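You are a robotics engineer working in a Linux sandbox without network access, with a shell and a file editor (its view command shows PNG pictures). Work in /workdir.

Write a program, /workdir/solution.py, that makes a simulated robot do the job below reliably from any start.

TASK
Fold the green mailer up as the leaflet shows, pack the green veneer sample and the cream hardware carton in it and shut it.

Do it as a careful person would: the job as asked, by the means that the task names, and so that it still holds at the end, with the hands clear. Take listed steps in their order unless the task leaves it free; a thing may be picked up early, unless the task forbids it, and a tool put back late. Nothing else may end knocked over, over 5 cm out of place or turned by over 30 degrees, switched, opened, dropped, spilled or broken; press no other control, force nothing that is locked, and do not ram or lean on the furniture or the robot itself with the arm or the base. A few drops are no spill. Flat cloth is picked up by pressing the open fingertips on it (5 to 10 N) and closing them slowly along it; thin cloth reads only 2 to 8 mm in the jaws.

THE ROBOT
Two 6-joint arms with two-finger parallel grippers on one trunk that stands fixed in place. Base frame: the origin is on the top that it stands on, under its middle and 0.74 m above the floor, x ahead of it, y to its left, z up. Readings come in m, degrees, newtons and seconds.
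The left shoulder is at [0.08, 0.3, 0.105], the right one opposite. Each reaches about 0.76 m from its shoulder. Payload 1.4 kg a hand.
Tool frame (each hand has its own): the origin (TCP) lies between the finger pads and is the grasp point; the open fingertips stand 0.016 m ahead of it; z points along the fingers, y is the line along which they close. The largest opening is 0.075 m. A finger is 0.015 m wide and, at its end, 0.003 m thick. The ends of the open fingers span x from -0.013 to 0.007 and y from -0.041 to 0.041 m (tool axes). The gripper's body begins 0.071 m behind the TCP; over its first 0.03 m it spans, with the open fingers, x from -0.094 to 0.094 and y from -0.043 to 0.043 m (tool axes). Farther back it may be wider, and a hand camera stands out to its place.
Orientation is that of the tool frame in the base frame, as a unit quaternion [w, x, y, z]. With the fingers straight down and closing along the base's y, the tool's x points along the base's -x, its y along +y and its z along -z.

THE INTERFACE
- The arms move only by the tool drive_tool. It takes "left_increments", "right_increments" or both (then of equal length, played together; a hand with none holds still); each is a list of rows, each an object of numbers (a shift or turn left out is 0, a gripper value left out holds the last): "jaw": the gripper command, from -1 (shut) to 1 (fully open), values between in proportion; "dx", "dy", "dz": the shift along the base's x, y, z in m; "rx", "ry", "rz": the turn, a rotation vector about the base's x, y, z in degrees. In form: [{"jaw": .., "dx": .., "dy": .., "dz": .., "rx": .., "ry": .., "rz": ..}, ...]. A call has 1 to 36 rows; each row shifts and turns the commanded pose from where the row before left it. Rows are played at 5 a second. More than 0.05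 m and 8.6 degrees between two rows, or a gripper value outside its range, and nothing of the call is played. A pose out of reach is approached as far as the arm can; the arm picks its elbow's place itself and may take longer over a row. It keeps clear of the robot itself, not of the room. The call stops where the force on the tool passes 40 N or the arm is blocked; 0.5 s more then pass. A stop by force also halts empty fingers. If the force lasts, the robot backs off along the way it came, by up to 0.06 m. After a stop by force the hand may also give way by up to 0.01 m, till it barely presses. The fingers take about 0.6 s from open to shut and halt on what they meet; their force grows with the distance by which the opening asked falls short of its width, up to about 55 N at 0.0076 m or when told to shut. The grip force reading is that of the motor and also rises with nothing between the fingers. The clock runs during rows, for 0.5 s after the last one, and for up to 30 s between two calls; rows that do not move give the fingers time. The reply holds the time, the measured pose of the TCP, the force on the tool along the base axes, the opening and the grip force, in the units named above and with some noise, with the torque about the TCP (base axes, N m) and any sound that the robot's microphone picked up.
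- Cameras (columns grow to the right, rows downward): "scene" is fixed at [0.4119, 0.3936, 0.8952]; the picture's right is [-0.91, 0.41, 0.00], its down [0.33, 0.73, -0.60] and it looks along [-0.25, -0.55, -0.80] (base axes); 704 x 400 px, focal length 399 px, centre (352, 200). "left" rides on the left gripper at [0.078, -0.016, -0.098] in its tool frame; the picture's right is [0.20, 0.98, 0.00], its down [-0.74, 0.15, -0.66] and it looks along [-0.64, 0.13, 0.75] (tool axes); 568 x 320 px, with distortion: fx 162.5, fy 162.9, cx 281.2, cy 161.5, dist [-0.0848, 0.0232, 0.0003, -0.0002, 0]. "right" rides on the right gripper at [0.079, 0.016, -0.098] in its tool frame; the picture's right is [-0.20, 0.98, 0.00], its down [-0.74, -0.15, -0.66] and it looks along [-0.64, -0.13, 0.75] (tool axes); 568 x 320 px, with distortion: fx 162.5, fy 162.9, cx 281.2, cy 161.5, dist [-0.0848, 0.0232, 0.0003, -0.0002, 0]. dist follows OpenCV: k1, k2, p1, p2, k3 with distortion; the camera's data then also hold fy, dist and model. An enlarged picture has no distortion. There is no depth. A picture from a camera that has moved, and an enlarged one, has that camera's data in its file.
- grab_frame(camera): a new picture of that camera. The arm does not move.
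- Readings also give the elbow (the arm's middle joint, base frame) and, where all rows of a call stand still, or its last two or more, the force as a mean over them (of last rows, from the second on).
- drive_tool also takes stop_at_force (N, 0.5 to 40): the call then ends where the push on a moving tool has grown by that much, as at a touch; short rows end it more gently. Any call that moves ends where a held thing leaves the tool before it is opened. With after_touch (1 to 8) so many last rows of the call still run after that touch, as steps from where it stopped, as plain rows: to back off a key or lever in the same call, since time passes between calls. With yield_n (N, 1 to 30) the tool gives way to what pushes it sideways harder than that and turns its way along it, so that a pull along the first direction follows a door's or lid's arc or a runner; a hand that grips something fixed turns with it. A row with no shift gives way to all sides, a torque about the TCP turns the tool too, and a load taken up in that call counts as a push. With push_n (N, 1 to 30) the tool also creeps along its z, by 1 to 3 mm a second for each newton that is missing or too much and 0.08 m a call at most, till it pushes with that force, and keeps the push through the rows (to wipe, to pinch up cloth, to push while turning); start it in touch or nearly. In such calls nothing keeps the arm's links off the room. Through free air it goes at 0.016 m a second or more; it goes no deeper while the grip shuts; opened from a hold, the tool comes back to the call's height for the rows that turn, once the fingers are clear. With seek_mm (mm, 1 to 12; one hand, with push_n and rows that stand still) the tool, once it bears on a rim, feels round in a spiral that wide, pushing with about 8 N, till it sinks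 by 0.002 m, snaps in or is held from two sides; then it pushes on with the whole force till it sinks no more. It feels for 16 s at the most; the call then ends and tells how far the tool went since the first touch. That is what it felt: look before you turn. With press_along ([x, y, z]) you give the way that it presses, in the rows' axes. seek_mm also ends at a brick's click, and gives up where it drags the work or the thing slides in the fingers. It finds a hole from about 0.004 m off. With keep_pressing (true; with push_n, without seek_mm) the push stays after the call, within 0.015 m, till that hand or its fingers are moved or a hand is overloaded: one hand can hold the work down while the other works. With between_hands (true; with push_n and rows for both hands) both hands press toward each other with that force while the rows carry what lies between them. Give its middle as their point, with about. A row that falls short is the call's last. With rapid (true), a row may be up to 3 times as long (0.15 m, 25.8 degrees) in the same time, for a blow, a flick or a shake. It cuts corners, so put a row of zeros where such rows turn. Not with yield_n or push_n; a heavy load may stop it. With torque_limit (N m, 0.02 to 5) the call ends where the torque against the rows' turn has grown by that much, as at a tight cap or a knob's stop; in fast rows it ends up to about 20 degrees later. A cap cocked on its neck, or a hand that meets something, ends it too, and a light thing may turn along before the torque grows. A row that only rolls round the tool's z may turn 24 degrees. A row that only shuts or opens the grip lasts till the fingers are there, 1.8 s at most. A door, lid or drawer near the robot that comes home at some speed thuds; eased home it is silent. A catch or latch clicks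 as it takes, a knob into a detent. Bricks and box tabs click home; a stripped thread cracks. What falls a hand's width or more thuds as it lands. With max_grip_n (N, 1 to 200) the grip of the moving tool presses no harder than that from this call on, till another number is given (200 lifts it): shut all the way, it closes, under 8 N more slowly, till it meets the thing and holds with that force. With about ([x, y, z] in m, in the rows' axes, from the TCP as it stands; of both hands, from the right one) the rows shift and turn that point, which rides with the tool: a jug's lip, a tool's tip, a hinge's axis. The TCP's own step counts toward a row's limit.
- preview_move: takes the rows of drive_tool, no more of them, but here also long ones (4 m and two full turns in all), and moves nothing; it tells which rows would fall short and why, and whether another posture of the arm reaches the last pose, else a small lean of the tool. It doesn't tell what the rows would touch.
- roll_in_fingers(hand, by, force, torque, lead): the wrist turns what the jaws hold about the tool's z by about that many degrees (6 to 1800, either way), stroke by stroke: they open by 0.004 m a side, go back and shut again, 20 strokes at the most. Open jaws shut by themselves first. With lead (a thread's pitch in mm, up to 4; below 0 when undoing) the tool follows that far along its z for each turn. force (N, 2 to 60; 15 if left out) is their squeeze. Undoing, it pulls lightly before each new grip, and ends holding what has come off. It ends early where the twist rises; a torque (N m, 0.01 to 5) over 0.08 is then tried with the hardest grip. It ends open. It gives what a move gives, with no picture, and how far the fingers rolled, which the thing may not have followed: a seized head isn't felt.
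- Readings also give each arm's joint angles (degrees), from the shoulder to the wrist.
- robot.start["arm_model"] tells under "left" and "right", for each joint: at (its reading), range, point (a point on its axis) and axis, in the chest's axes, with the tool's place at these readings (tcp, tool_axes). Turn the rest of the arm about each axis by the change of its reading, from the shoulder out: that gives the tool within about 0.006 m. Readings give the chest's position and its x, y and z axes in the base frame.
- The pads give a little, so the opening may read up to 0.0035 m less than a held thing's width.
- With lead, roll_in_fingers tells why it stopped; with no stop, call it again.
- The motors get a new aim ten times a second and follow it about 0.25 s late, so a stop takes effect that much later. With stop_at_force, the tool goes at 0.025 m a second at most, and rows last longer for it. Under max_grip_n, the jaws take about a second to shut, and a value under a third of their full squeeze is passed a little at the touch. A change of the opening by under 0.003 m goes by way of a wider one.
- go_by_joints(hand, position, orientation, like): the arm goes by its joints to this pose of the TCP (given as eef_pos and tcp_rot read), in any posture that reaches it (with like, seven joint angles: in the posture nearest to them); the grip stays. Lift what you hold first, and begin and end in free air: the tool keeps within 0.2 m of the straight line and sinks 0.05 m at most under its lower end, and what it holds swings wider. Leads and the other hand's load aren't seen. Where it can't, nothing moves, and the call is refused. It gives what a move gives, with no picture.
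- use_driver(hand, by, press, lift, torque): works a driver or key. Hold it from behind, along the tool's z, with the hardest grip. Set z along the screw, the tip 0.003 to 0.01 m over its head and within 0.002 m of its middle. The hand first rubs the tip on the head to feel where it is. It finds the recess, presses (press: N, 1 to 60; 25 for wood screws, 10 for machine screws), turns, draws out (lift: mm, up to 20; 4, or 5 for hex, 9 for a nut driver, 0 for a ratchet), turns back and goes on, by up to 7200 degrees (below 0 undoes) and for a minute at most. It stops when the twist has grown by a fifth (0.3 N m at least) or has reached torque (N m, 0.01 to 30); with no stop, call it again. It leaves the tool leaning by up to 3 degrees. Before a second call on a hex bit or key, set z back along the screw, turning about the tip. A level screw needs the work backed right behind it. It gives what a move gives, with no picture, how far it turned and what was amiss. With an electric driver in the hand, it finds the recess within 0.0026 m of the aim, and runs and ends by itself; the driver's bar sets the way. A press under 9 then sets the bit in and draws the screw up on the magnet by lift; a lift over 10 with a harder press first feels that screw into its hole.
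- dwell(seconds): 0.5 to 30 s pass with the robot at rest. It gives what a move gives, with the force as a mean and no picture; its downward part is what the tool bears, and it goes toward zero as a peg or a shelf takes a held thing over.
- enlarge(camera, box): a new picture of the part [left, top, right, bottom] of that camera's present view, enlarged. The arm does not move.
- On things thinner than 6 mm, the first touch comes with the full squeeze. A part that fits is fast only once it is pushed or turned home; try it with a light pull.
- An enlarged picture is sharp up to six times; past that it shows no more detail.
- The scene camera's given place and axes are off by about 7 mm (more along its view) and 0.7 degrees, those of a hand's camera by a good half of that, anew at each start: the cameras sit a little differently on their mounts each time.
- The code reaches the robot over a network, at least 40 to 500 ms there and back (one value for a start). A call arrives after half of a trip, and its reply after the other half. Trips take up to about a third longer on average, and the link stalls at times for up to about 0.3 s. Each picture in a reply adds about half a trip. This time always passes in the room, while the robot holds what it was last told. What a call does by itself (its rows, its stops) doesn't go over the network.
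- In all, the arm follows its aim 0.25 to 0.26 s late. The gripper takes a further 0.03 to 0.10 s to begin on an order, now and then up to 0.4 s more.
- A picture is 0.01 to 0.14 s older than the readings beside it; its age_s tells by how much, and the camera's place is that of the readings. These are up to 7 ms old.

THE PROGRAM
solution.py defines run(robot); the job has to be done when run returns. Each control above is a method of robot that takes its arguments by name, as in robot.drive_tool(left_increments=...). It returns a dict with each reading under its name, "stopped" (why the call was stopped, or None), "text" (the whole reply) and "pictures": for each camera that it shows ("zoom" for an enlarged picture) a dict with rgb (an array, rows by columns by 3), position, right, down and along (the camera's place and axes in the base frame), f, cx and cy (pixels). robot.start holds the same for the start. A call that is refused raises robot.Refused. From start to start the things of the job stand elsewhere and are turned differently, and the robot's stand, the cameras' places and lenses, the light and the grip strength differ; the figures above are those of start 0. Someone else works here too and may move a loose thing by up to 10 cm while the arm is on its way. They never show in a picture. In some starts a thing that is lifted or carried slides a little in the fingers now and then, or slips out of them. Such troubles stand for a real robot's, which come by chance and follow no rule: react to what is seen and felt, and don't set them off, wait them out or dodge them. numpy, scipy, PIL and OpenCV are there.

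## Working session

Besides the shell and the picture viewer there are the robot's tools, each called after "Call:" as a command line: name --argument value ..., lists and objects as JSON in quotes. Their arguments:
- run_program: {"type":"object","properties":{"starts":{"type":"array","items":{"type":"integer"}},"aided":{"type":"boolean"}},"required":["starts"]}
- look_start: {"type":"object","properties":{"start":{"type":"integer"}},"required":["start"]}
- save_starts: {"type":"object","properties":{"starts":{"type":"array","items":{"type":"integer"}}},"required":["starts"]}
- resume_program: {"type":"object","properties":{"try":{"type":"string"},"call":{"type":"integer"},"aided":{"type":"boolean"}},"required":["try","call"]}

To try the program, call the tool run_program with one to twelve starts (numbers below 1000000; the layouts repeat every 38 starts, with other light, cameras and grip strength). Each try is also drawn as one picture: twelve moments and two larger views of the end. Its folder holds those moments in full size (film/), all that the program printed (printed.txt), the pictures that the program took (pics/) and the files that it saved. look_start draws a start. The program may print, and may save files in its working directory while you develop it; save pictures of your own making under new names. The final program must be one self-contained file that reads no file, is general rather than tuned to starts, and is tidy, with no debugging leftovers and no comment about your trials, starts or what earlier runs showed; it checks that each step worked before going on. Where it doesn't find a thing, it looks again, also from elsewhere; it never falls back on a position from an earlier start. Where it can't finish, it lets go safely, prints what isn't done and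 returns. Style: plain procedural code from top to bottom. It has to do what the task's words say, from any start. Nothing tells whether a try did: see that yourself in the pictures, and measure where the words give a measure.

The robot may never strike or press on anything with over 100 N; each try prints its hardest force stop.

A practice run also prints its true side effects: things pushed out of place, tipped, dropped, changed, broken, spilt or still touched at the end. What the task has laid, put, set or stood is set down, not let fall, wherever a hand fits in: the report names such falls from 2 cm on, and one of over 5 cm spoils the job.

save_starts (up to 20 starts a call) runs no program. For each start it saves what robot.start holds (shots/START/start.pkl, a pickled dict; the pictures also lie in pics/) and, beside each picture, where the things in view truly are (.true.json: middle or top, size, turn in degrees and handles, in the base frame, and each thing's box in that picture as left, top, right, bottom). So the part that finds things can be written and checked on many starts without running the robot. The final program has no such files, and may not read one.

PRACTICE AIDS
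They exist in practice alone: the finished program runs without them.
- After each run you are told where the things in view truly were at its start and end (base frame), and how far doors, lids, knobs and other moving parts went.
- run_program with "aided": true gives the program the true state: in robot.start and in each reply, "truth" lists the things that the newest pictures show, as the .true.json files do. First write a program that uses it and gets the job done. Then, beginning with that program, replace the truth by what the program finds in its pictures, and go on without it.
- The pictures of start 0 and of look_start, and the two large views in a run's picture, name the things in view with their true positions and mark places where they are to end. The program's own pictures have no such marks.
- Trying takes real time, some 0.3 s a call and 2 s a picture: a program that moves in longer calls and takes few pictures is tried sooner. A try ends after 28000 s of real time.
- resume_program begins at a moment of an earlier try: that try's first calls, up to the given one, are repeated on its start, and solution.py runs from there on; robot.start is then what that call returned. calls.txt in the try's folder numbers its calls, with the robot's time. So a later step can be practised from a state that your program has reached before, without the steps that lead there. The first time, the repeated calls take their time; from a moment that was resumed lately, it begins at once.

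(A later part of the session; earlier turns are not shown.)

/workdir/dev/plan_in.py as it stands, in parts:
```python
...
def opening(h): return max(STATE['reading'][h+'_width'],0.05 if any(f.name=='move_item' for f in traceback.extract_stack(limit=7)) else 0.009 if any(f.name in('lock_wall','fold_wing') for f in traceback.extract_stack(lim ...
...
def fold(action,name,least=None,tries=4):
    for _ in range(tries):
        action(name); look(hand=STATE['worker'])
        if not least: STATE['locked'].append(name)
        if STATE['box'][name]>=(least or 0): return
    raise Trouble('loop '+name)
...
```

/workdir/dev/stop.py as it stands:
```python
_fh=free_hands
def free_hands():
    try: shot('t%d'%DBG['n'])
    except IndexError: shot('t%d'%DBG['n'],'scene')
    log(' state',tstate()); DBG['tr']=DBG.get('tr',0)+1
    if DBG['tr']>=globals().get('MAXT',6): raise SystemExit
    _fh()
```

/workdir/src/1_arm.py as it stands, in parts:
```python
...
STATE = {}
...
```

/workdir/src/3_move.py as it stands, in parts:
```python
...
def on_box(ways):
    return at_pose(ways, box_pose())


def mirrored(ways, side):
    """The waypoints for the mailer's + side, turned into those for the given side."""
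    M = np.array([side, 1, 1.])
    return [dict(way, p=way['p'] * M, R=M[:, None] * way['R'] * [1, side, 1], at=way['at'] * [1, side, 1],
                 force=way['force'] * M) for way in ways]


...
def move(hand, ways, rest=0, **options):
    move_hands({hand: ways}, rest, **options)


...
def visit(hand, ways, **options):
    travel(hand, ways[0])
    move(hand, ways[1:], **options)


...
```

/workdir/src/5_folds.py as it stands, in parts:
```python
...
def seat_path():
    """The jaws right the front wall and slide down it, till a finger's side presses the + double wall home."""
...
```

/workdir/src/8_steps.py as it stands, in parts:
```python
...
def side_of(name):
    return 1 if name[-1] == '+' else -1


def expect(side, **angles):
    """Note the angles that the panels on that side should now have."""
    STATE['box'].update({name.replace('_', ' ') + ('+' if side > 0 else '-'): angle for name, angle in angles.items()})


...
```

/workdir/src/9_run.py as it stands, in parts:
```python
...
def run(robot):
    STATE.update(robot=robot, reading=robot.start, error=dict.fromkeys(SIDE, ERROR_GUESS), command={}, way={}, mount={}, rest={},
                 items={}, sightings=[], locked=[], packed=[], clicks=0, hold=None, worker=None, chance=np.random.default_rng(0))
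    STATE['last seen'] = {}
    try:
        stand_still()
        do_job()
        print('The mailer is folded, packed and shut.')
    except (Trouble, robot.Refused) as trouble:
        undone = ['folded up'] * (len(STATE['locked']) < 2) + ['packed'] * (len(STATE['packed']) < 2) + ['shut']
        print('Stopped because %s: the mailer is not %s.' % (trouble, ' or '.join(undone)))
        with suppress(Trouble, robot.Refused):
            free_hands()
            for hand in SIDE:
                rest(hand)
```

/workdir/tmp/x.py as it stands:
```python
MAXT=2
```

```bash
cd /workdir && ./lt 72 2 && ./lt 72 2 218-256 && cat dev/slow.py && cat src/7_look.py
```

```text
2: #179foeaf+ #188foeab+ #194foeaf- #211foeab- #222raflo- #236raflo+ #256rofiwao+ E#279 THE BACK EAR IS NOT IN THE JAWS #287rofiwao+ E#325 THE TABS HAVE NOT CLICKED HOME END#326 t762 real923 F
.219 fo624 l[3 1 0]F[1 -2 1]w0 B=56 be-=57; l#222 l 0.84 M31,12,-83 e0,0,0 ~be-72; >#222 raise_flap outer-; plan l13(32,11,-78) 1 125; .224 br499 r[-3 2 1]F[-2 2 0]w2 F=68; l#227 l 0.75 M32,11,-78 e-1,0,-1 ~be-72; .229 ra634 l[0 -1 2]F[-1 -1 0]w0; .230 ra635 r[4 -3 -8]F[0 0 -1]w2 tilt34 F=37 B=52; .231 ra636 l[-4 3 -2]F[-1 1 0]w0 tilt32 o-=3; .232 ra637 l[-3 3 -4]F[0 -1 -2]w0 F=54 o-=20 t-=9 i-=8; .233 ra638 l[0 1 1]F[0 0 0]w0 B=49 o-=49 t-=1 i-=1; l#236 l 0.80 M32,10,-79 e-1,-1,0 ~be-72; >#236 raise_flap outer+; plan r13(32,11,-72) -1 100; .237 re472 r[-2 1 0]F[-1 1 0]w40; l#241 l 0.85 M32,10,-79 e0,0,0 ~be-72; .243 ta482 l[4 0 3]F[0 1 0]w2 F=68 o-=44 fe-=65; .244 br499 l[2 1 2]F[-1 1 0]w2; l#247 r 0.78 M32,11,-73 e3,0,0 ~be-72; .249 ra634 r[0 2 3]F[1 2 0]w0; .250 ra635 l[-3 -4 -4]F[-2 0 -2]w2 tilt35 F=36; .251 ra636 r[5 3 -4]F[0 1 0]w0 tilt35; .252 ra637 r[4 5 -4]F[1 0 0]w0 F=55 o+=20 t+=10 i+=10; .253 ra638 r[-2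 0 1]F[-1 0 0]w0 o+=48 t+=1 i+=1; l#256 r 0.81 M32,11,-72 e0,1,0 ~be-71; >#256 roll_first_wall outer+; plan r10(32,5,-72) -1 125
_mh=move_hands
def move_hands(paths,rest=0,**k):
    if not any(f.name in SLOW for f in traceback.extract_stack()): return _mh(paths,rest,**k)
    n=len(list(paths.values())[0])
    for i in range(n):
        if SHOTS: shot('s%03d'%DBG['n'])
        _mh({h:w[i:i+1] for h,w in paths.items()},rest*(i==n-1),**k)
# ---------------------------------------------------------------- looking

def choose_rest(hand):
    """A posture with the hand high and out of the way."""
    q = lattice((-40, -25, -60, -85, 0), (-30, -15, -50, 0), [105], [75], [90], [0])
    STATE['rest'][hand] = q[np.minimum(arm_room(hand, q, OPEN), 0.035).argmax()]


def rest(hand):
    if abs(STATE['command'][hand] - STATE['rest'][hand]).max() > 3:
        travel(hand, way_at(hand, STATE['rest'][hand]))


def viewpoints(hand, target, farthest=0.45, steepest=60):
    """Some postures in free air from which the hand's camera sees the target past the fingers."""
    distance, heading, tilt, roll, aside = STATE['chance'].uniform([farthest / 2 + 0.01, 0, 0, 0, -30], [farthest, 360, steepest, 360, 30], (6000, 5)).T
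    sight = rot(Z, heading) @ rot(Y, tilt) @ rot(Z, roll) @ tool_axes(-Z, X)
    R = sight @ rot(X, aside) @ rot(Y, 14)
    q = true_inverse(hand, target - distance[:, None] * sight[:, :, 2] - R @ STATE['mount'][hand][0], R)
    q = q[joint_room(q) > 8][:600]
    return q[arm_room(hand, q, OPEN, STATE['box'], arm_balls(OTHER[hand], joints(OTHER[hand]), OPEN)) > 0.025][:80]


def imagined(hand, q):
    """The hand's camera as it would be in the posture."""
    balls = np.vstack([POST, arm_balls(hand, q, OPEN), arm_balls(OTHER[hand], joints(OTHER[hand]), OPEN)])
    return hand_camera(dict(STATE['camera'][hand], q=q, robot=balls))


def insight(cam, free):
    """How much a picture from the camera would tell about the free values."""
    frames = panel_frames(STATE['box'])
    outline = outline_in_view(frames, cam)
    J = np.hstack(edge_motion(frames, cam, list(free), *outline)) * np.r_[list(free.values()), cam['sigma']] / slack(cam, outline[1])[:, None]
    return -np.log(np.diag(np.linalg.inv(0.05 * J.T @ J + np.eye(J.shape[1])))[:len(free)] + 0.002).sum()


def go_to_best(hand, q, scores):
    for i in np.argsort(scores)[::-1][:6]:
        if route(hand, q[i], OPEN):
            return travel(hand, way_at(hand, q[i]))
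    raise Trouble('the %s hand finds no place to look from' % hand)


def mailer_views(hand):
    return viewpoints(hand, put(np.array([[0, 0.01, 0.05 * sin(STATE['box']['back'])]]), box_pose())[0])


def close_up():
    """The scene camera's enlarged picture of the mailer, in a list that is empty where it is out of view."""
    cam = dict(STATE['camera']['scene'], p=STATE['scene'][0], R=STATE['scene'][1])
    uv, size = project(cam, rim_points(panel_frames(STATE['box']))), cam['rgb'].shape[1::-1]
    low, high = np.clip([uv.min(0) - 22, uv.max(0) + 22], 0, size).astype(int).tolist()
    if min(np.subtract(high, low)) < 30:
        return []
    return [view_of('scene', STATE['robot'].enlarge(camera='scene', box=low + high)['pictures']['zoom'])]


def measure(cams, unsure=()):
    """Fit the mailer to the pictures; the unsure panels may stand at any angle. Gives how well the pictures agree."""
    free = dict({name: 8 if name in unsure else 2 for name in NAMES[1:] if abs(STATE['box'][name]) > 3 or name in unsure + ('lid',)},
                x=0.006, y=0.006, yaw=2.5)
    before, best = STATE['box'], -1
    for names, far in ((unsure, False), (unsure + POSE, False), (unsure + POSE, True), (tuple(free), False)):
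        box, fitted, _ = fit_box(match_green(before, cams, names, far), cams, free, (10, 6, 4, 3, 3))
        if agreement(fitted) > best:
            STATE['box'], best = box, agreement(fitted)
        if best > 0.7 and names != unsure:
            break
    return best


def look(*unsure, hand=None):
    """Measure the mailer with a free hand's camera; where the picture does not agree, look again from elsewhere."""
    hand = OTHER[STATE['hold'][0]] if STATE['hold'] else hand or nearer_hand(box_pose())
    free, cams, before = dict(dict.fromkeys(unsure, 15), x=0.006, y=0.006, yaw=2.5), [], STATE['box']
    for enough in (0.68, 0.62, 0.5):
        q = mailer_views(hand)
        away = abs(q - STATE['command'][hand]).max(1, initial=0)
        merits = [insight(imagined(hand, posture), free) for posture in q] + np.minimum(away, 90) / (15 if cams else -60)
        with suppress(Trouble):
            go_to_best(hand, q, merits)
        cams = [snap(hand)] + cams + close_up() * (not cams)
        STATE['box'] = before
        if measure(cams, unsure) > enough:
            return
    raise Trouble('the mailer does not look as expected')


def nearer_hand(place):
    return 'left' if place[1] > 0 else 'right'


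def calibrate(hand, count):
    """Look at the mailer from several postures, to find it and the arm's errors."""
    for _ in range(count):
        used = [cam['q'] for cam, *_ in STATE['sightings'] if cam['name'] == hand]
        q = mailer_views(hand)
        sight = np.array([len(outline_in_view(panel_frames(STATE['box']), imagined(hand, posture))[0]) for posture in q])
        novelty = np.min([np.linalg.norm((q - old) * [1, 1, 1, 1, 1, 0.5], axis=1) for old in used], 0) if used else 1
        go_to_best(hand, q, sight * novelty)
        cam = dict(snap(hand), sigma=[0.01] * 3 + [4] * 3)
        box = match_green(STATE['box'], [cam], POSE)
        box, (fitted,), doubt = fit_box(box, [cam], dict(front=4 if box['front'] > 3 else 0.1, back=0.1))
        if agreement([fitted]) > 0.5:
            R, t = panel_frames(box)['base']
            STATE['sightings'].append((cam, len(STATE['places']) - 1, (fitted['p'] - t) @ R, R.T @ fitted['R'], doubt[2:, 2:]))
            STATE['places'] = list(solve_errors(STATE['sightings'], STATE['places']))
            STATE['box'] = lying_at(STATE['places'][-1], box)


def find_mailer():
    """Find the blank and the leaflet, then set the arms' and the scene camera's errors right."""
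    STATE['camera'] = {name: view_of(name, picture) for name, picture in STATE['robot'].start['pictures'].items()}
    blanks, leaflets = [], []
    for turn in range(2):
        cam = snap('scene') if turn else STATE['camera']['scene']
        blanks.append(find_blank(cam))
        seen, score = max(blanks, key=lambda found: found[1])
        leaflets.append(find_leaflet(cam, seen))
        STATE.update(box=lying_at(seen, FLAT), leaflet=max(leaflets, key=lambda found: found[1])[0], places=[seen])
        STATE['table'] = find_table([cam, STATE['camera']['scene']])
        for hand in SIDE:
            choose_rest(hand)
            rest(hand)
    if score < 0.25:
        raise Trouble('the mailer is not in view')
    close = close_up()
    for hand in (nearer_hand(seen), OTHER[nearer_hand(seen)]):
        calibrate(hand, 5)
        rest(hand)
    R, t = panel_frames(match_green(lying_at(seen, FLAT), close, POSE))['base']
    turn = rot(Z, STATE['box']['yaw']) @ R.T
    p = box_pose() * [1, 1, 0] + turn @ (cam['p'] - t)
    fitted = fit_box(STATE['box'], [dict(close[0], p=p, R=turn @ cam['R'], pivot=p, sigma=[0.007] * 3 + [0.7] * 3)], {})[1][0]
    STATE['scene'] = fitted['p'], fitted['R']
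    cams = [dict(view, p=fitted['p'], R=fitted['R']) for view in (cam, STATE['camera']['scene'])]
    STATE['leaflet'] = max((find_leaflet(view, box_pose()) for view in cams), key=lambda found: found[1])[0]
    STATE['table'] = find_table(cams + [hand_camera(view) for view, *_ in STATE['sightings']])


def in_sight(cam, points):
    """Which points on the table the camera sees well."""
    uv, ray = project(cam, points), points - cam['p']
    sharp = cam['fx'] * -ray[:, 2] / (ray * ray).sum(1) > 220
    within = (ray @ cam['R'][:, 2] > 0.05) & (uv > 12).all(1) & (uv < np.subtract(cam['rgb'].shape[1::-1], 12)).all(1)
    return sharp & within & ~hidden_by(cam['robot'], cam['p'], points) & (panel_hits(panel_frames(STATE['box']), cam['p'], points) > 1).all(0)


def locate(name, hand=None):
    """Look for the item, first where it was last seen, till two pictures agree on where it lies."""
    release()
    spots = lattice(np.arange(-0.3, 0.8, 0.02), np.arange(-0.9, 0.9, 0.02), [0.016])
    reach = np.min([np.linalg.norm(spots - foot_of(arm), axis=1) for arm in SIDE], 0)
    spots = spots[(on_table(spots) > -0.05) & (leaflet_distance(spots) > 0.01) & (reach < 0.76) & (reach > 0.08)
                  & (card_distance(panel_frames(STATE['box']), spots) > 0.025)]
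    unseen = spots[(on_table(spots) > 0) & (seen_from('leaflet', spots)[1] < 0.05)]
    guess = STATE['items'].get(name, STATE['last seen'].get(name))
    near = box_pose() + rot(Z, STATE['leaflet'][2]) @ [0.38 if name == 'hardware carton' else -0.38, 0.06, 0] if guess is None else guess
    for _ in range(16):
        if guess is None and not len(unseen):
            break
        target = unseen[np.linalg.norm(unseen[:, :2] - near[:2], axis=1).argmin()] if guess is None else guess * [1, 1, 0]
        eye = hand if hand and guess is not None else nearer_hand(target)
        q = viewpoints(eye, target) if guess is None else viewpoints(eye, target, 0.33, 55)
        wanted = unseen if guess is None else put(lattice(np.linspace(-0.09, 0.09, 7), np.linspace(-0.06, 0.06, 5), [0.016]), guess)
        unseen = unseen[np.linalg.norm(unseen - target, axis=1) > 0.05]
        try:
            go_to_best(eye, q, [in_sight(imagined(eye, posture), wanted).sum() for posture in q])
        except Trouble:
            guess = None
            continue
        cam = snap(eye)
        unseen = unseen[~in_sight(cam, unseen)]
        found = find_item(cam, name, spots[in_sight(cam, spots)])
        if found is not None and guess is not None and np.hypot(*(found - guess)[:2]) < 0.012 and abs(sin(found[2] - guess[2])) < 0.15:
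            STATE['items'][name] = STATE['last seen'][name] = np.r_[found[:2], found[2] + 180 * round((guess[2] - found[2]) / 180)]
            return
        guess = found
    raise Trouble('the %s is not to be found' % name)


def lies_in_mailer(name, hand, top):
    """Look into the mailer: does it show the item's colour at that height, teal for the veneer and cream for the carton?"""
    points = put(lattice(np.linspace(-0.035, 0.035, 8), np.linspace(-0.015, 0.015, 4), [top]), box_pose())
    q = viewpoints(hand, points.mean(0), 0.36, 50)
    go_to_best(hand, q, [in_sight(imagined(hand, posture), points).sum() - abs(posture - joints(hand)).max() / 40 for posture in q])
    cam = snap(hand)
    colours = sample(cam['rgb'], project(cam, points[None]))[0, in_sight(cam, points)]
    card = cam['rgb'][greenness(cam['rgb']) > 0.12]
    if not len(colours) or not len(card):
        return False
    bluer = colours[:, 2] > colours[:, 1] * (np.median(card[:, 2] / card[:, 1]) + 0.07)
    return np.mean(bluer if name == 'veneer sample' else greenness(colours) < 0.05) > 0.4
```

```bash
cd /workdir
./ed <<'E'
sub('5',"""((107, -8, 72), 45, (-1.5, 0, 0)), ((80, -8, 58), 45, (-2, 0, 0)),
        ((80, -8, 58), 45, (-2, 0, 0)), ((150, -8, 58), 45), ((205, -8, 90), 45))]""","""((107, -8, 68), 45, (-2, 0, 0)), ((84, -8, 58), 45, (-3.3, 0, -0.8)),
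        ((70, -8, 49), 45, (-4, 0, -2)), ((70, -8, 49), 45, (-4, 0, -2)), ((107, -8, 60), 45), ((150, -8, 55), 45), ((205, -8, 90), 45))]""")
sub('5',"""((72, -2, 60), (84, -60, 39), 32, (-1, 0, -11)), ((72, -2, 58), (83, -54, 39), 33, (0, 1, -16), 0.003),""",
"""((72, -2, 60), (84, -60, 39), 32, (-1, 0, -11)), ((72, -2, 60), (82, -46, 43), 32, (-1, 1, -13), 0.004),
            ((72, -2, 58), (82, -45, 41), 32, (-1, 1, -15), 0.001),""")
sub('8',"""wall, ear = STATE['box']['back'], STATE['box']['back ear-' if side > 0 else 'back ear+'] + 3""","""wall, ear = STATE['box']['back'], 62""")
E
./rs 72 222 'for tag in (second, first)' 2; echo "MAXT=1; SLOW=['raise_flap']; SHOTS=0" > tmp/x.py; ./mk dev/real.py dev/res.py dev/stop.py dev/slow.py tmp/x.py
```

```text
(no output)
```

Call:
resume_program --try "072_start2" --call 222 --aided true

```text
start 2: the program ran to its end; ended at 909 s after 197 calls; force stops 0; side effects: sample box right dust is still touched; sample box lid is still touched; sample box flap is still touched; picture: runs/073_start2/film.png
truly, at the start (base frame, m): green mailer middle [0.264, 0.195, 0.002], turned 115.0 degrees; green veneer sample middle [0.274, -0.167, 0.008], turned -130.0 degrees; green mailer inside top [0.261, 0.193, 0.003], turned 115.0 degrees; cream hardware carton middle [0.192, 0.609, 0.009], turned -129.0 degrees; green mailer front wall middle [0.343, 0.231, 0.002], turned to 0.0 degrees (shut 90.0, open 0.0); green mailer right front ear middle [0.291, 0.34, 0.002], turned to -0.0 degrees (shut 90.0, open 0.0); green mailer left front ear middle [0.393, 0.122, 0.002], turned to -0.0 degrees (shut 90.0, open 0.0); green mailer right outer wall middle [0.21, 0.312, 0.002], turned to -0.0 degrees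 (shut 90.0, open 0.0); green mailer right wall top middle [0.196, 0.342, 0.002], turned to 0.0 degrees (shut 90.0, open 0.0); green mailer right inner wall middle [0.181, 0.372, 0.002], turned to 0.0 degrees (shut 90.0, open 0.0); green mailer left outer wall middle [0.319, 0.078, 0.002], turned to -0.0 degrees (shut 90.0, open 0.0); green mailer back wall middle [0.185, 0.158, 0.002], turned to -0.0 degrees (shut 90.0, open 0.0); green mailer left wall top middle [0.333, 0.047, 0.002], turned to 0.0 degrees (shut 90.0, open 0.0); green mailer right back ear middle [0.136, 0.267, 0.002], turned to 0.0 degrees (shut 90.0, open 0.0); green mailer left inner wall middle [0.347, 0.017, 0.002], turned to 0.0 degrees (shut 90.0, open 0.0); green mailer left back ear middle [0.237, 0.05, 0.002], turned to 0.0 degrees (shut 90.0, open 0.0)
truly, at the end (base frame, m): green mailer middle [0.261, -0.02, 0.002], turned -101.0 degrees; green veneer sample middle [0.257, -0.006, 0.011], turned 82.0 degrees; green mailer inside top [0.265, -0.02, 0.003], turned -101.0 degrees; cream hardware carton middle [0.264, -0.014, 0.028], turned 80.0 degrees; green mailer tuck flap middle [0.241, -0.016, 0.17], turned to 41.0 degrees (shut 90.0, open 0.0); green mailer lid middle [0.291, -0.025, 0.111], turned to 26.0 degrees (shut 90.0, open 0.0); green mailer right lid wing middle [0.256, -0.121, 0.104], turned to 52.9 degrees (shut 90.0, open 0.0); green mailer left lid wing middle [0.287, 0.064, 0.102], turned to 90.1 degrees (shut 90.0, open 0.0); green mailer right wall top middle [0.243, -0.113, 0.062], turned to 96.0 degrees (shut 90.0, open 0.0); green mailer right back ear middle [0.273, -0.119, 0.03], turned to 89.5 degrees (shut 90.0, open 0.0); green mailer right outer wall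 middle [0.242, -0.116, 0.032], turned to 89.4 degrees (shut 90.0, open 0.0); green mailer right inner wall middle [0.244, -0.11, 0.032], turned to 83.5 degrees (shut 90.0, open 0.0); green mailer left wall top middle [0.279, 0.074, 0.062], turned to 93.4 degrees (shut 90.0, open 0.0); green mailer back wall middle [0.316, -0.03, 0.032], turned to 91.3 degrees (shut 90.0, open 0.0); green mailer right front ear middle [0.211, -0.107, 0.032], turned to 89.5 degrees (shut 90.0, open 0.0); green mailer front wall middle [0.205, -0.009, 0.032], turned to 87.8 degrees (shut 90.0, open 0.0)
truly, parts that move: green mailer front wall turns from 90 (shut) to 0 (open) degrees: 0 at the start, 0 to 90.5 on the way, 87.8 at the end; green mailer right front ear turns from 90 (shut) to 0 (open) degrees: -0 at the start, -0.1 to 151.1 on the way, 89.5 at the end; green mailer left front ear turns from 90 (shut) to 0 (open) degrees: -0 at the start, -0.1 to 156.1 on the way, 89.5 at the end; green mailer right outer wall turns from 90 (shut) to 0 (open) degrees: -0 at the start, -0 to 116 on the way, 89.4 at the end; green mailer right wall top turns from 90 (shut) to 0 (open) degrees: 0 at the start, -0.1 to 96 on the way, 96 at the end; green mailer right inner wall turns from 90 (shut) to 0 (open) degrees: 0 at the start, -0.1 to 109.3 on the way, 83.5 at the end; green mailer left outer wall turns from 90 (shut) to 0 (open) degrees: -0 at the start, -0 to 116.6 on the way, 89.6 at the end; green mailer back wall turns from 90 (shut) to 0 (open) degrees: -0 at the start, -0 to 91.3 on the way, 91.3 at the end
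Shut lid (lid): the mailer does not look as expected.
```

```bash
cd /workdir && ./lt 73 2 && ./lt 73 2 236-420; ls runs/073_start2/*.png
```

```text
2: #226raflo- #253raflo+ #301rofiwao+ ! 317 heard: click, click #322rosewao- ! 335 heard: click, click #344puin #369puin #387fowiw- #397shli l#412 r 0.52 l#415 r 0.54 l#418 r 0.34 E#418 THE MAILER DOES NOT LOOK AS EXPECTED END#419 t906 real817 F
.236 ra635 l[-1 0 0]F[0 0 0]w0; .237 ra636 r[3 -2 -8]F[0 0 -1]w2 tilt34 F=38; .238 ra637 l[-7 4 -2]F[-2 0 0]w0 tilt31 F=40; .239 ra638 l[-5 3 -4]F[-1 0 -1]w0 tilt8 F=54 o-=14 t-=10 i-=9; .240 ra638 l[-5 3 -4]F[-2 0 -1]w0 o-=17; .241 ra638 l[-5 3 -4]F[-1 0 0]w0; .242 ra639 l[-1 0 -1]F[-1 -1 -2]w0 o-=42 t-=7 i-=6; .243 ra639 l[1 0 0]F[-2 0 -1]w0 B=51 o-=64 fe-=72 be-=71; .244 ra639 l[2 3 4]F[-2 1 1]w0 o-=84 t-=4 i-=3 fe-=86 be-=85; .245 ra639 l[5 2 8]F[-3 1 3]w0 o-=105 fe-=116 be-=112; .246 ra639 l[5 2 12]F[-6 0 6]w0 B=48 o-=117 t-=10 fe-=156 be-=144; .247 ra639 l[5 2 12]F[-5 1 4]w0 be-=140; .248 ra639 l[2 -3 2]F[0 0 0]w0 B=44 o-=85 t-=2 fe-=87 be-=86; .249 ra639 l[4 -1 -1]F[1 0 0]w0 o-=59 fe-=82 be-=74; .250 ra639 l[2 1 0]F[0 -1 0]w0; l#253 l 0.82 M32,10,-80 e-1,-2,0; >#253 raise_flap outer+; plan r13(32,3,-78) -1 125; .255 br500 r[-1 3 1]F[1 -1 0]w2 F=67; .256 br500 r[-6 4 1]F[-1 -1 0]w2; .257 br500 r[-7 5 1]F[-2 1 0]w2; .258 br500 r[-4 5 1]F[0 0 0]w2; l#261 l 0.82 M32,4,-77 e0,-1,0; .263 br500 r[-4 5 1]F[-2 1 0]w2; .264 br500 r[-3 4 2]F[0 0 1]w2; .265 br500 r[-2 3 1]F[0 1 0]w2; .266 br500 r[-3 4 2]F[0 0 0]w2; l#269 l 0.86 M31,3,-78 e0,-2,0; .270 re473 r[-2 2 1]F[0 2 0]w2 B=47; .271 re473 r[-1 1 0]F[0 -1 0]w40 F=63; .272 re473 r[-1 1 0]F[0 1 0]w40; .273 re473 r[1 0 -2]F[0 0 0]w40; l#277 l 0.89 M32,3,-78 e-2,0,-1; .279 ta483 l[3 -1 4]F[-1 0 0]w40; .280 ta483 l[3 0 3]F[-1 0 0]w2 F=68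; .281 ta483 l[3 0 3]F[0 -1 0]w2; .282 ta483 l[3 0 2]F[0 -1 2]w2; .284 ra635 r[1 1 2]F[1 1 0]w0; .285 ra636 l[-3 -2 -4]F[1 -1 0]w2 tilt35 F=36; .286 ra637 r[5 2 -2]F[2 -1 0]w0 tilt33 o+=3; .287 ra638 r[4 2 -3]F[1 -1 -1]w0 tilt11 F=50 o+=15 t+=9 i+=8; .288 ra638 r[4 2 -3]F[1 0 -1]w0 tilt2 F=53 o+=19; .289 ra638 r[4 2 -3]F[0 -1 -1]w0; .290 ra639 r[1 -2 -2]F[1 1 0]w0 o+=43 t+=6 i+=5; .291 ra639 r[-1 -1 0]F[1 -1 0]w0 o+=64 fe+=72 be+=70; .292 ra639 r[0 1 2]F[2 0 0]w0 o+=82 fe+=84 be+=84; .293 ra639 r[-3 1 5]F[4 0 3]w0 o+=104 t+=4 i+=2 fe+=112 be+=110; .294 ra639 r[-3 0 9]F[4 -1 5]w0 o+=115 t+=6 fe+=149 be+=137; .295 ra639 r[-3 0 9]F[3 0 4]w0 fe+=151; .296 ra639 r[-2 1 -2]F[2 -1 0]w0 B=43 o+=84 t+=1 fe+=86 be+=85; .297 ra639 r[0 0 0]F[0 0 0]w0 o+=58 fe+=79 be+=71; .298 ra639 r[0 1 1]F[0 0 0]w0; l#301 r 0.82 M32,3,-76 e0,1,0 ~fe+60 ~be+56; >#301 roll_first_wall outer+; plan r10(32,3,-76) -1 125; .302 ro655 l[-1 1 1]F[0 -2 10]w2 F=67; .304 ro656 r[-4 1 3]F[1 1 0]w74 o+=90 fe+=90 be+=90; .305 ro657 l[-2 1 1]F[-2 -2 11]w2 F=84; .306 ro658 r[-5 -4 -4]F[2 -1 3]w65 t+=42 i+=14 fe+=105 be+=100; .307 re473 l[1 -1 -2]F[1 0 0]w40; l#310 l 0.87 M32,3,-76 e-1,1,0 fe+=103 o-=54 ~be+113; .312 ro666 l[1 0 2]F[0 1 2]w2 be-=62; .313 ro669 l[1 -4 0]F[-1 0 12]w2 F=81 t+=49 i+=11 fe+=90 be+=90 be-=85; .315 lo695 r[3 -9 1]F[-1 -3 0]w8 B=88 t+=71 i+=109 o-=44; .316 lo701 r[7 -14 -22]F[-2 2 12]w10 t+=76 i+=104; ! 317 heard: click, click; .317 lo701 r[7 -9 -8]F[-1 0 20]w10 t+=80 i+=100 w+=142; .318 lo702 r[1 0 -2]F[2 -2 -1]w30 w+=82 o-=41; .319 ro675 l[0 1 -4]F[0 0 0]w16 fe-=78 be-=82; l#322 r 0.85 M32,3,-77 e1,0,-1; >#322 roll_second_wall outer-; plan l13(32,-3,-78) 1 125; .325 ta483 r[-1 1 3]F[-1 -1 0]w2; .326 br500 r[-4 4 3]F[0 0 1]w2; l#329 l 0.87 M32,-2,-78 e-2,-2,0; .330 ro684 r[0 1 1]F[-1 2 11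]w2; .332 ro686 l[4 0 3]F[1 -1 0]w0 o-=72 fe-=86 be-=87; .333 ro687 r[0 2 1]F[-1 -2 12]w2 F=87; .334 lo695 l[-1 -3 2]F[2 0 3]w9 o-=90 t-=72 i-=108 fe-=90; ! 335 heard: click, click; .335 lo701 l[-5 -4 -3]F[2 -1 23]w9 t-=80 i-=100 be-=90; .336 lo702 l[1 2 -3]F[0 1 0]w30 t-=83 i-=96; ! 338 stopped in row 14 (left hand): the held thing left the tool; .341 ro689 l[1 0 -1]F[0 0 0]w30 t-=95 i-=85; l#344 l 0.81 M32,-3,-80 e-2,1,0 ~t-82 ~i-98; >#344 put_in; plan l13(27,2,-72) 1 125; .346 br500 r[-1 -1 3]F[1 1 0]w2; l#349 l 0.88 M27,1,-71 e-1,-1,0 ~i-98; .350 re473 r[1 -2 -2]F[0 -1 0]w40; l#353 l 0.81 M27,1,-71 e-1,-1,0 ~i-98; loc#356 v [-3 45 134] e [2 4 -3]; .358 mo803 l[0 -1 0]F[1 1 1]w52; .359 mo808 l[2 0 -2]F[1 -1 -2]w52; .361 ca795 l[-1 -2 -4]F[-1 -1 -1]w52; .363 mo810 l[0 2 2]F[1 0 0]w52; .364 mo819 l[2 2 -3]F[-1 0 -2]w62 w+=69; moved#364 v l; l#367 l 0.84 M28,0,-72 e0,2,0 ~w+87 ~i-98; in True; >#369 put_in; plan l12(28,1,-72) 1 125; l#372 l 0.82 M28,0,-72 e-1,1,0 ~w+87 ~i-98; loc#374 h [19 61 51] e [4 3 -1]; .376 mo803 l[0 1 5]F[1 -1 2]w48; .377 mo808 l[3 -3 -6]F[0 0 -2]w48; .379 ca795 l[-4 -2 -6]F[0 0 -2]w48; .381 mo810 l[-2 1 2]F[0 -1 2]w48; .382 mo819 l[0 0 -4]F[-1 0 0]w62; moved#382 h l; l#385 l 0.85 M28,0,-72 e0,0,0 ~w+87 ~i-98; in True; >#387 fold_wing wing-; plan l13(28,0,-72) 1 125; .390 ta483 r[0 -1 1]F[0 1 0]w2; .391 fo714 r[1 -1 0]F[1 0 10]w2; .393 fo715 l[1 -3 -2]F[-1 -1 0]w6 w-=172; .394 fo717 l[2 -1 2]F[-1 1 0]w34 w-=90; l#397 l 0.89 M27,0,-72 e-3,0,-1 L=-1 ~w+87 ~i-98; >#397 shut_lid; plan l13(27,0,-96) 1 125; .399 br500 r[-1 2 1]F[0 1 0]w2; l#402 l 0.86 M28,0,-96 e-3,-1,0 ~w+87 ~i-98; .403 re473 r[2 0 -1]F[0 0 1]w40; l#406 l 0.82 M28,0,-96 e-1,-1,0 ~w+87 ~i-98; .409 sh729 l[35 46 85]F[-5 -2 19]w0 B=91 L=26 T=38 t+=96; l#412 r 0.52 M25,-3,-97 e0,4,0 i+=84 w+=63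 ~L88 ~T0 ~t+82 ~i+98 ~w+87 ~i-98; l#415 r 0.54 M25,-3,-97 e-1,3,0 w+=57 ~L88 ~T0 ~t+82 ~i+98 ~w+87 ~i-98; l#418 r 0.34 M26,-2,-101 e-9,-6,4 T=41 w+=52 ~L89 ~T0 ~t+82 ~i+98 ~w+87 ~i-98; TROUBLE#418 the mailer does not look as expected look; state; END#419 t906 real817 F88 B91 L26 T41 o+89 t+96 i+84 fe+90 be+90 w+53 o-90 t-93 i-86 fe-90 be-90 w-90; cpu43 dwell 1:1 grab_ 28:31 drive 144:598 enlar 22:24 go_by 2:6
runs/073_start2/film.png
runs/073_start2/t418.png
```

```bash
cd /workdir
./ed <<'E'
sub('8',"""    STATE['box'][name] = 91 if 0.004 < opening(hand) < 0.01 else 60
    move(hand, on_box(ways[-2:]))
""","""    nipped = 0.004 < opening(hand) < 0.01
    move(hand, on_box(ways[-2:]))
    STATE['box'][name] = 91 if nipped else 60
    STATE['folded'] += [name] * nipped
""")
sub('9',"fold(fold_wing, 'wing' + tag, 80)","fold(fold_wing, 'wing' + tag)")
sub('9',"or else till it has locked","or else till it is felt to be folded")
sub('6',"[len(STATE['locked'])]","[min(2, len(STATE['locked']))]")
sub('8',"""    STATE['box'].update({'front': 55, name: 52})
""","""    STATE['box'].update(front=55, back=STATE['box']['back'] - 4)
    expect(side_of(name), outer=58, front_ear=80, back_ear=72)
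""")
sub('8',"expect(-side, outer=32, front_ear=74)","expect(-side, outer=54, front_ear=82)")
sub('8',"wall, ear = STATE['box']['back'], 62","wall, ear = STATE['box']['back'], 70")
sub('8',"expect(-side, back_ear=74)","expect(-side, outer=43, back_ear=82)")
sub('8',"""    visit(hand, on_box(mirrored(seat_path(), side)), max_grip_n=200)


def lock""","""    visit(hand, on_box(mirrored(seat_path(), side)), max_grip_n=200)
    expect(side, top=93, inner=87)


def lock""")
E
sed -i "s/STATE\['locked'\]/STATE['folded']/g; s/locked=\[\]/folded=[]/" src/*.py; grep -n "locked" src/* dev/plan*.py; cp -r src tmp/src_073; echo "MAXT=3" > tmp/x.py; ./mk dev/real.py dev/stop.py tmp/x.py; cat dev/plan_in.py | head -50
```

```text
dev/plan_in.py:27:        if not least: STATE['locked'].append(name)
import json,pickle,traceback,os
OUT=[]; L=[0]; V=int(os.environ.get('V',1))
def truth():
    return {t['name']:t for c in ('left','right','scene') for t in json.load(open(f'/workdir/shots/{N}/pics/000_{c}.true.json'))['things']}
def find_mailer():
    T=truth(); m=T['green mailer']; t=T.get('leaflet')
    STATE['camera']={k:view_of(k,p) for k,p in STATE['robot'].start['pictures'].items()}
    STATE.update(box=lying_at([*m['centre'][:2],m['yaw']],FLAT),places=[],leaflet=np.r_[t['centre'][:2]-0.0965*rot(Z,t['yaw'])[:2,1],t['yaw']] if t else pickle.load(open('/workdir/tmp/leaf.pkl','rb'))[N])
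    STATE['table']=pickle.load(open('/workdir/tmp/table.pkl','rb'))[N]
    for h in SIDE: choose_rest(h); rest(h)
    for h in SIDE: calibrate(h,1); rest(h)
def calibrate(hand,n):
    q=mailer_views(hand); go_to_best(hand,q,np.zeros(len(q)))
def look(*u,hand=None):
    hand=OTHER[STATE['hold'][0]] if STATE['hold'] else hand or nearer_hand(box_pose()); L[0]+=1
    q=mailer_views(hand); go_to_best(hand,q,-abs(q-STATE['command'][hand]).max(1,initial=0))
def opening(h): return max(STATE['reading'][h+'_width'],0.05 if any(f.name=='move_item' for f in traceback.extract_stack(limit=7)) else 0.009 if any(f.name in('lock_wall','fold_wing') for f in traceback.extract_stack(limit=2)) else 0.002)
_bp=best_place
def best_place(j,h,**k):
    r=_bp(j,h,**k); f=[f.name for f in traceback.extract_stack() if f.name not in('arrange','best_place')][-1].split('_')[-2:]
    f=f[0] if f[-1]=='wall' else f[-1]
    if V>1 or r[3]<8: OUT.append('%s:%s%.0f(%.0f,%.0f,%.0f)%d'%(f[:4],r[0][0][0],r[3],*wrapped(r[2])*[100,100,1],r[1][2]*(-1 if r[1][1]==r[0][1] else 1)))
    return r
def fold(action,name,least=None,tries=4):
    for _ in range(tries):
        action(name); look(hand=STATE['worker'])
        if not least: STATE['locked'].append(name)
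        if STATE['box'][name]>=(least or 0): return
    raise Trouble('loop '+name)
def lies_in_mailer(*a): return True
def attempt(f,*a): f(*a); return True
_dj=do_job
def do_job():
    try: _dj()
    except Trouble as e: pickle.dump({k:v for k,v in STATE.items() if k!='robot'},open('/workdir/tmp/fail%d.pkl'%N,'wb')); raise RuntimeError(str(e)).with_traceback(e.__traceback__)
_drag=drag
def drag(s,a,g): OUT.append('drag%d(%.0f,%.0f)'%(1000*s[2],*100*(g-a)[:2])); _drag(s,a,g)
def locate(name,hand=None):
    t=truth()[{'v':'green ','h':'cream '}[name[0]]+name]; p=STATE['items'].setdefault(name,np.r_[t['centre'][:2],t['yaw']]); hand=hand or nearer_hand(p); release(); q=viewpoints(hand,p*[1,1,0],.33,55); go_to_best(hand,q,-abs(q-STATE['command'][hand]).max(1,initial=0))
_mi=move_item
def move_item(n,h,s,w):
    if V>1: OUT.append('%s:%s(%.0f,%.0f)>(%.0f,%.0f)l%d'%(n[0],h[0],*100*STATE['items'][n][:2],*100*w[0]['p'][:2],-np.degrees(np.arcsin(s['R'][2,0]))))
    _mi(n,h,s,w)
```

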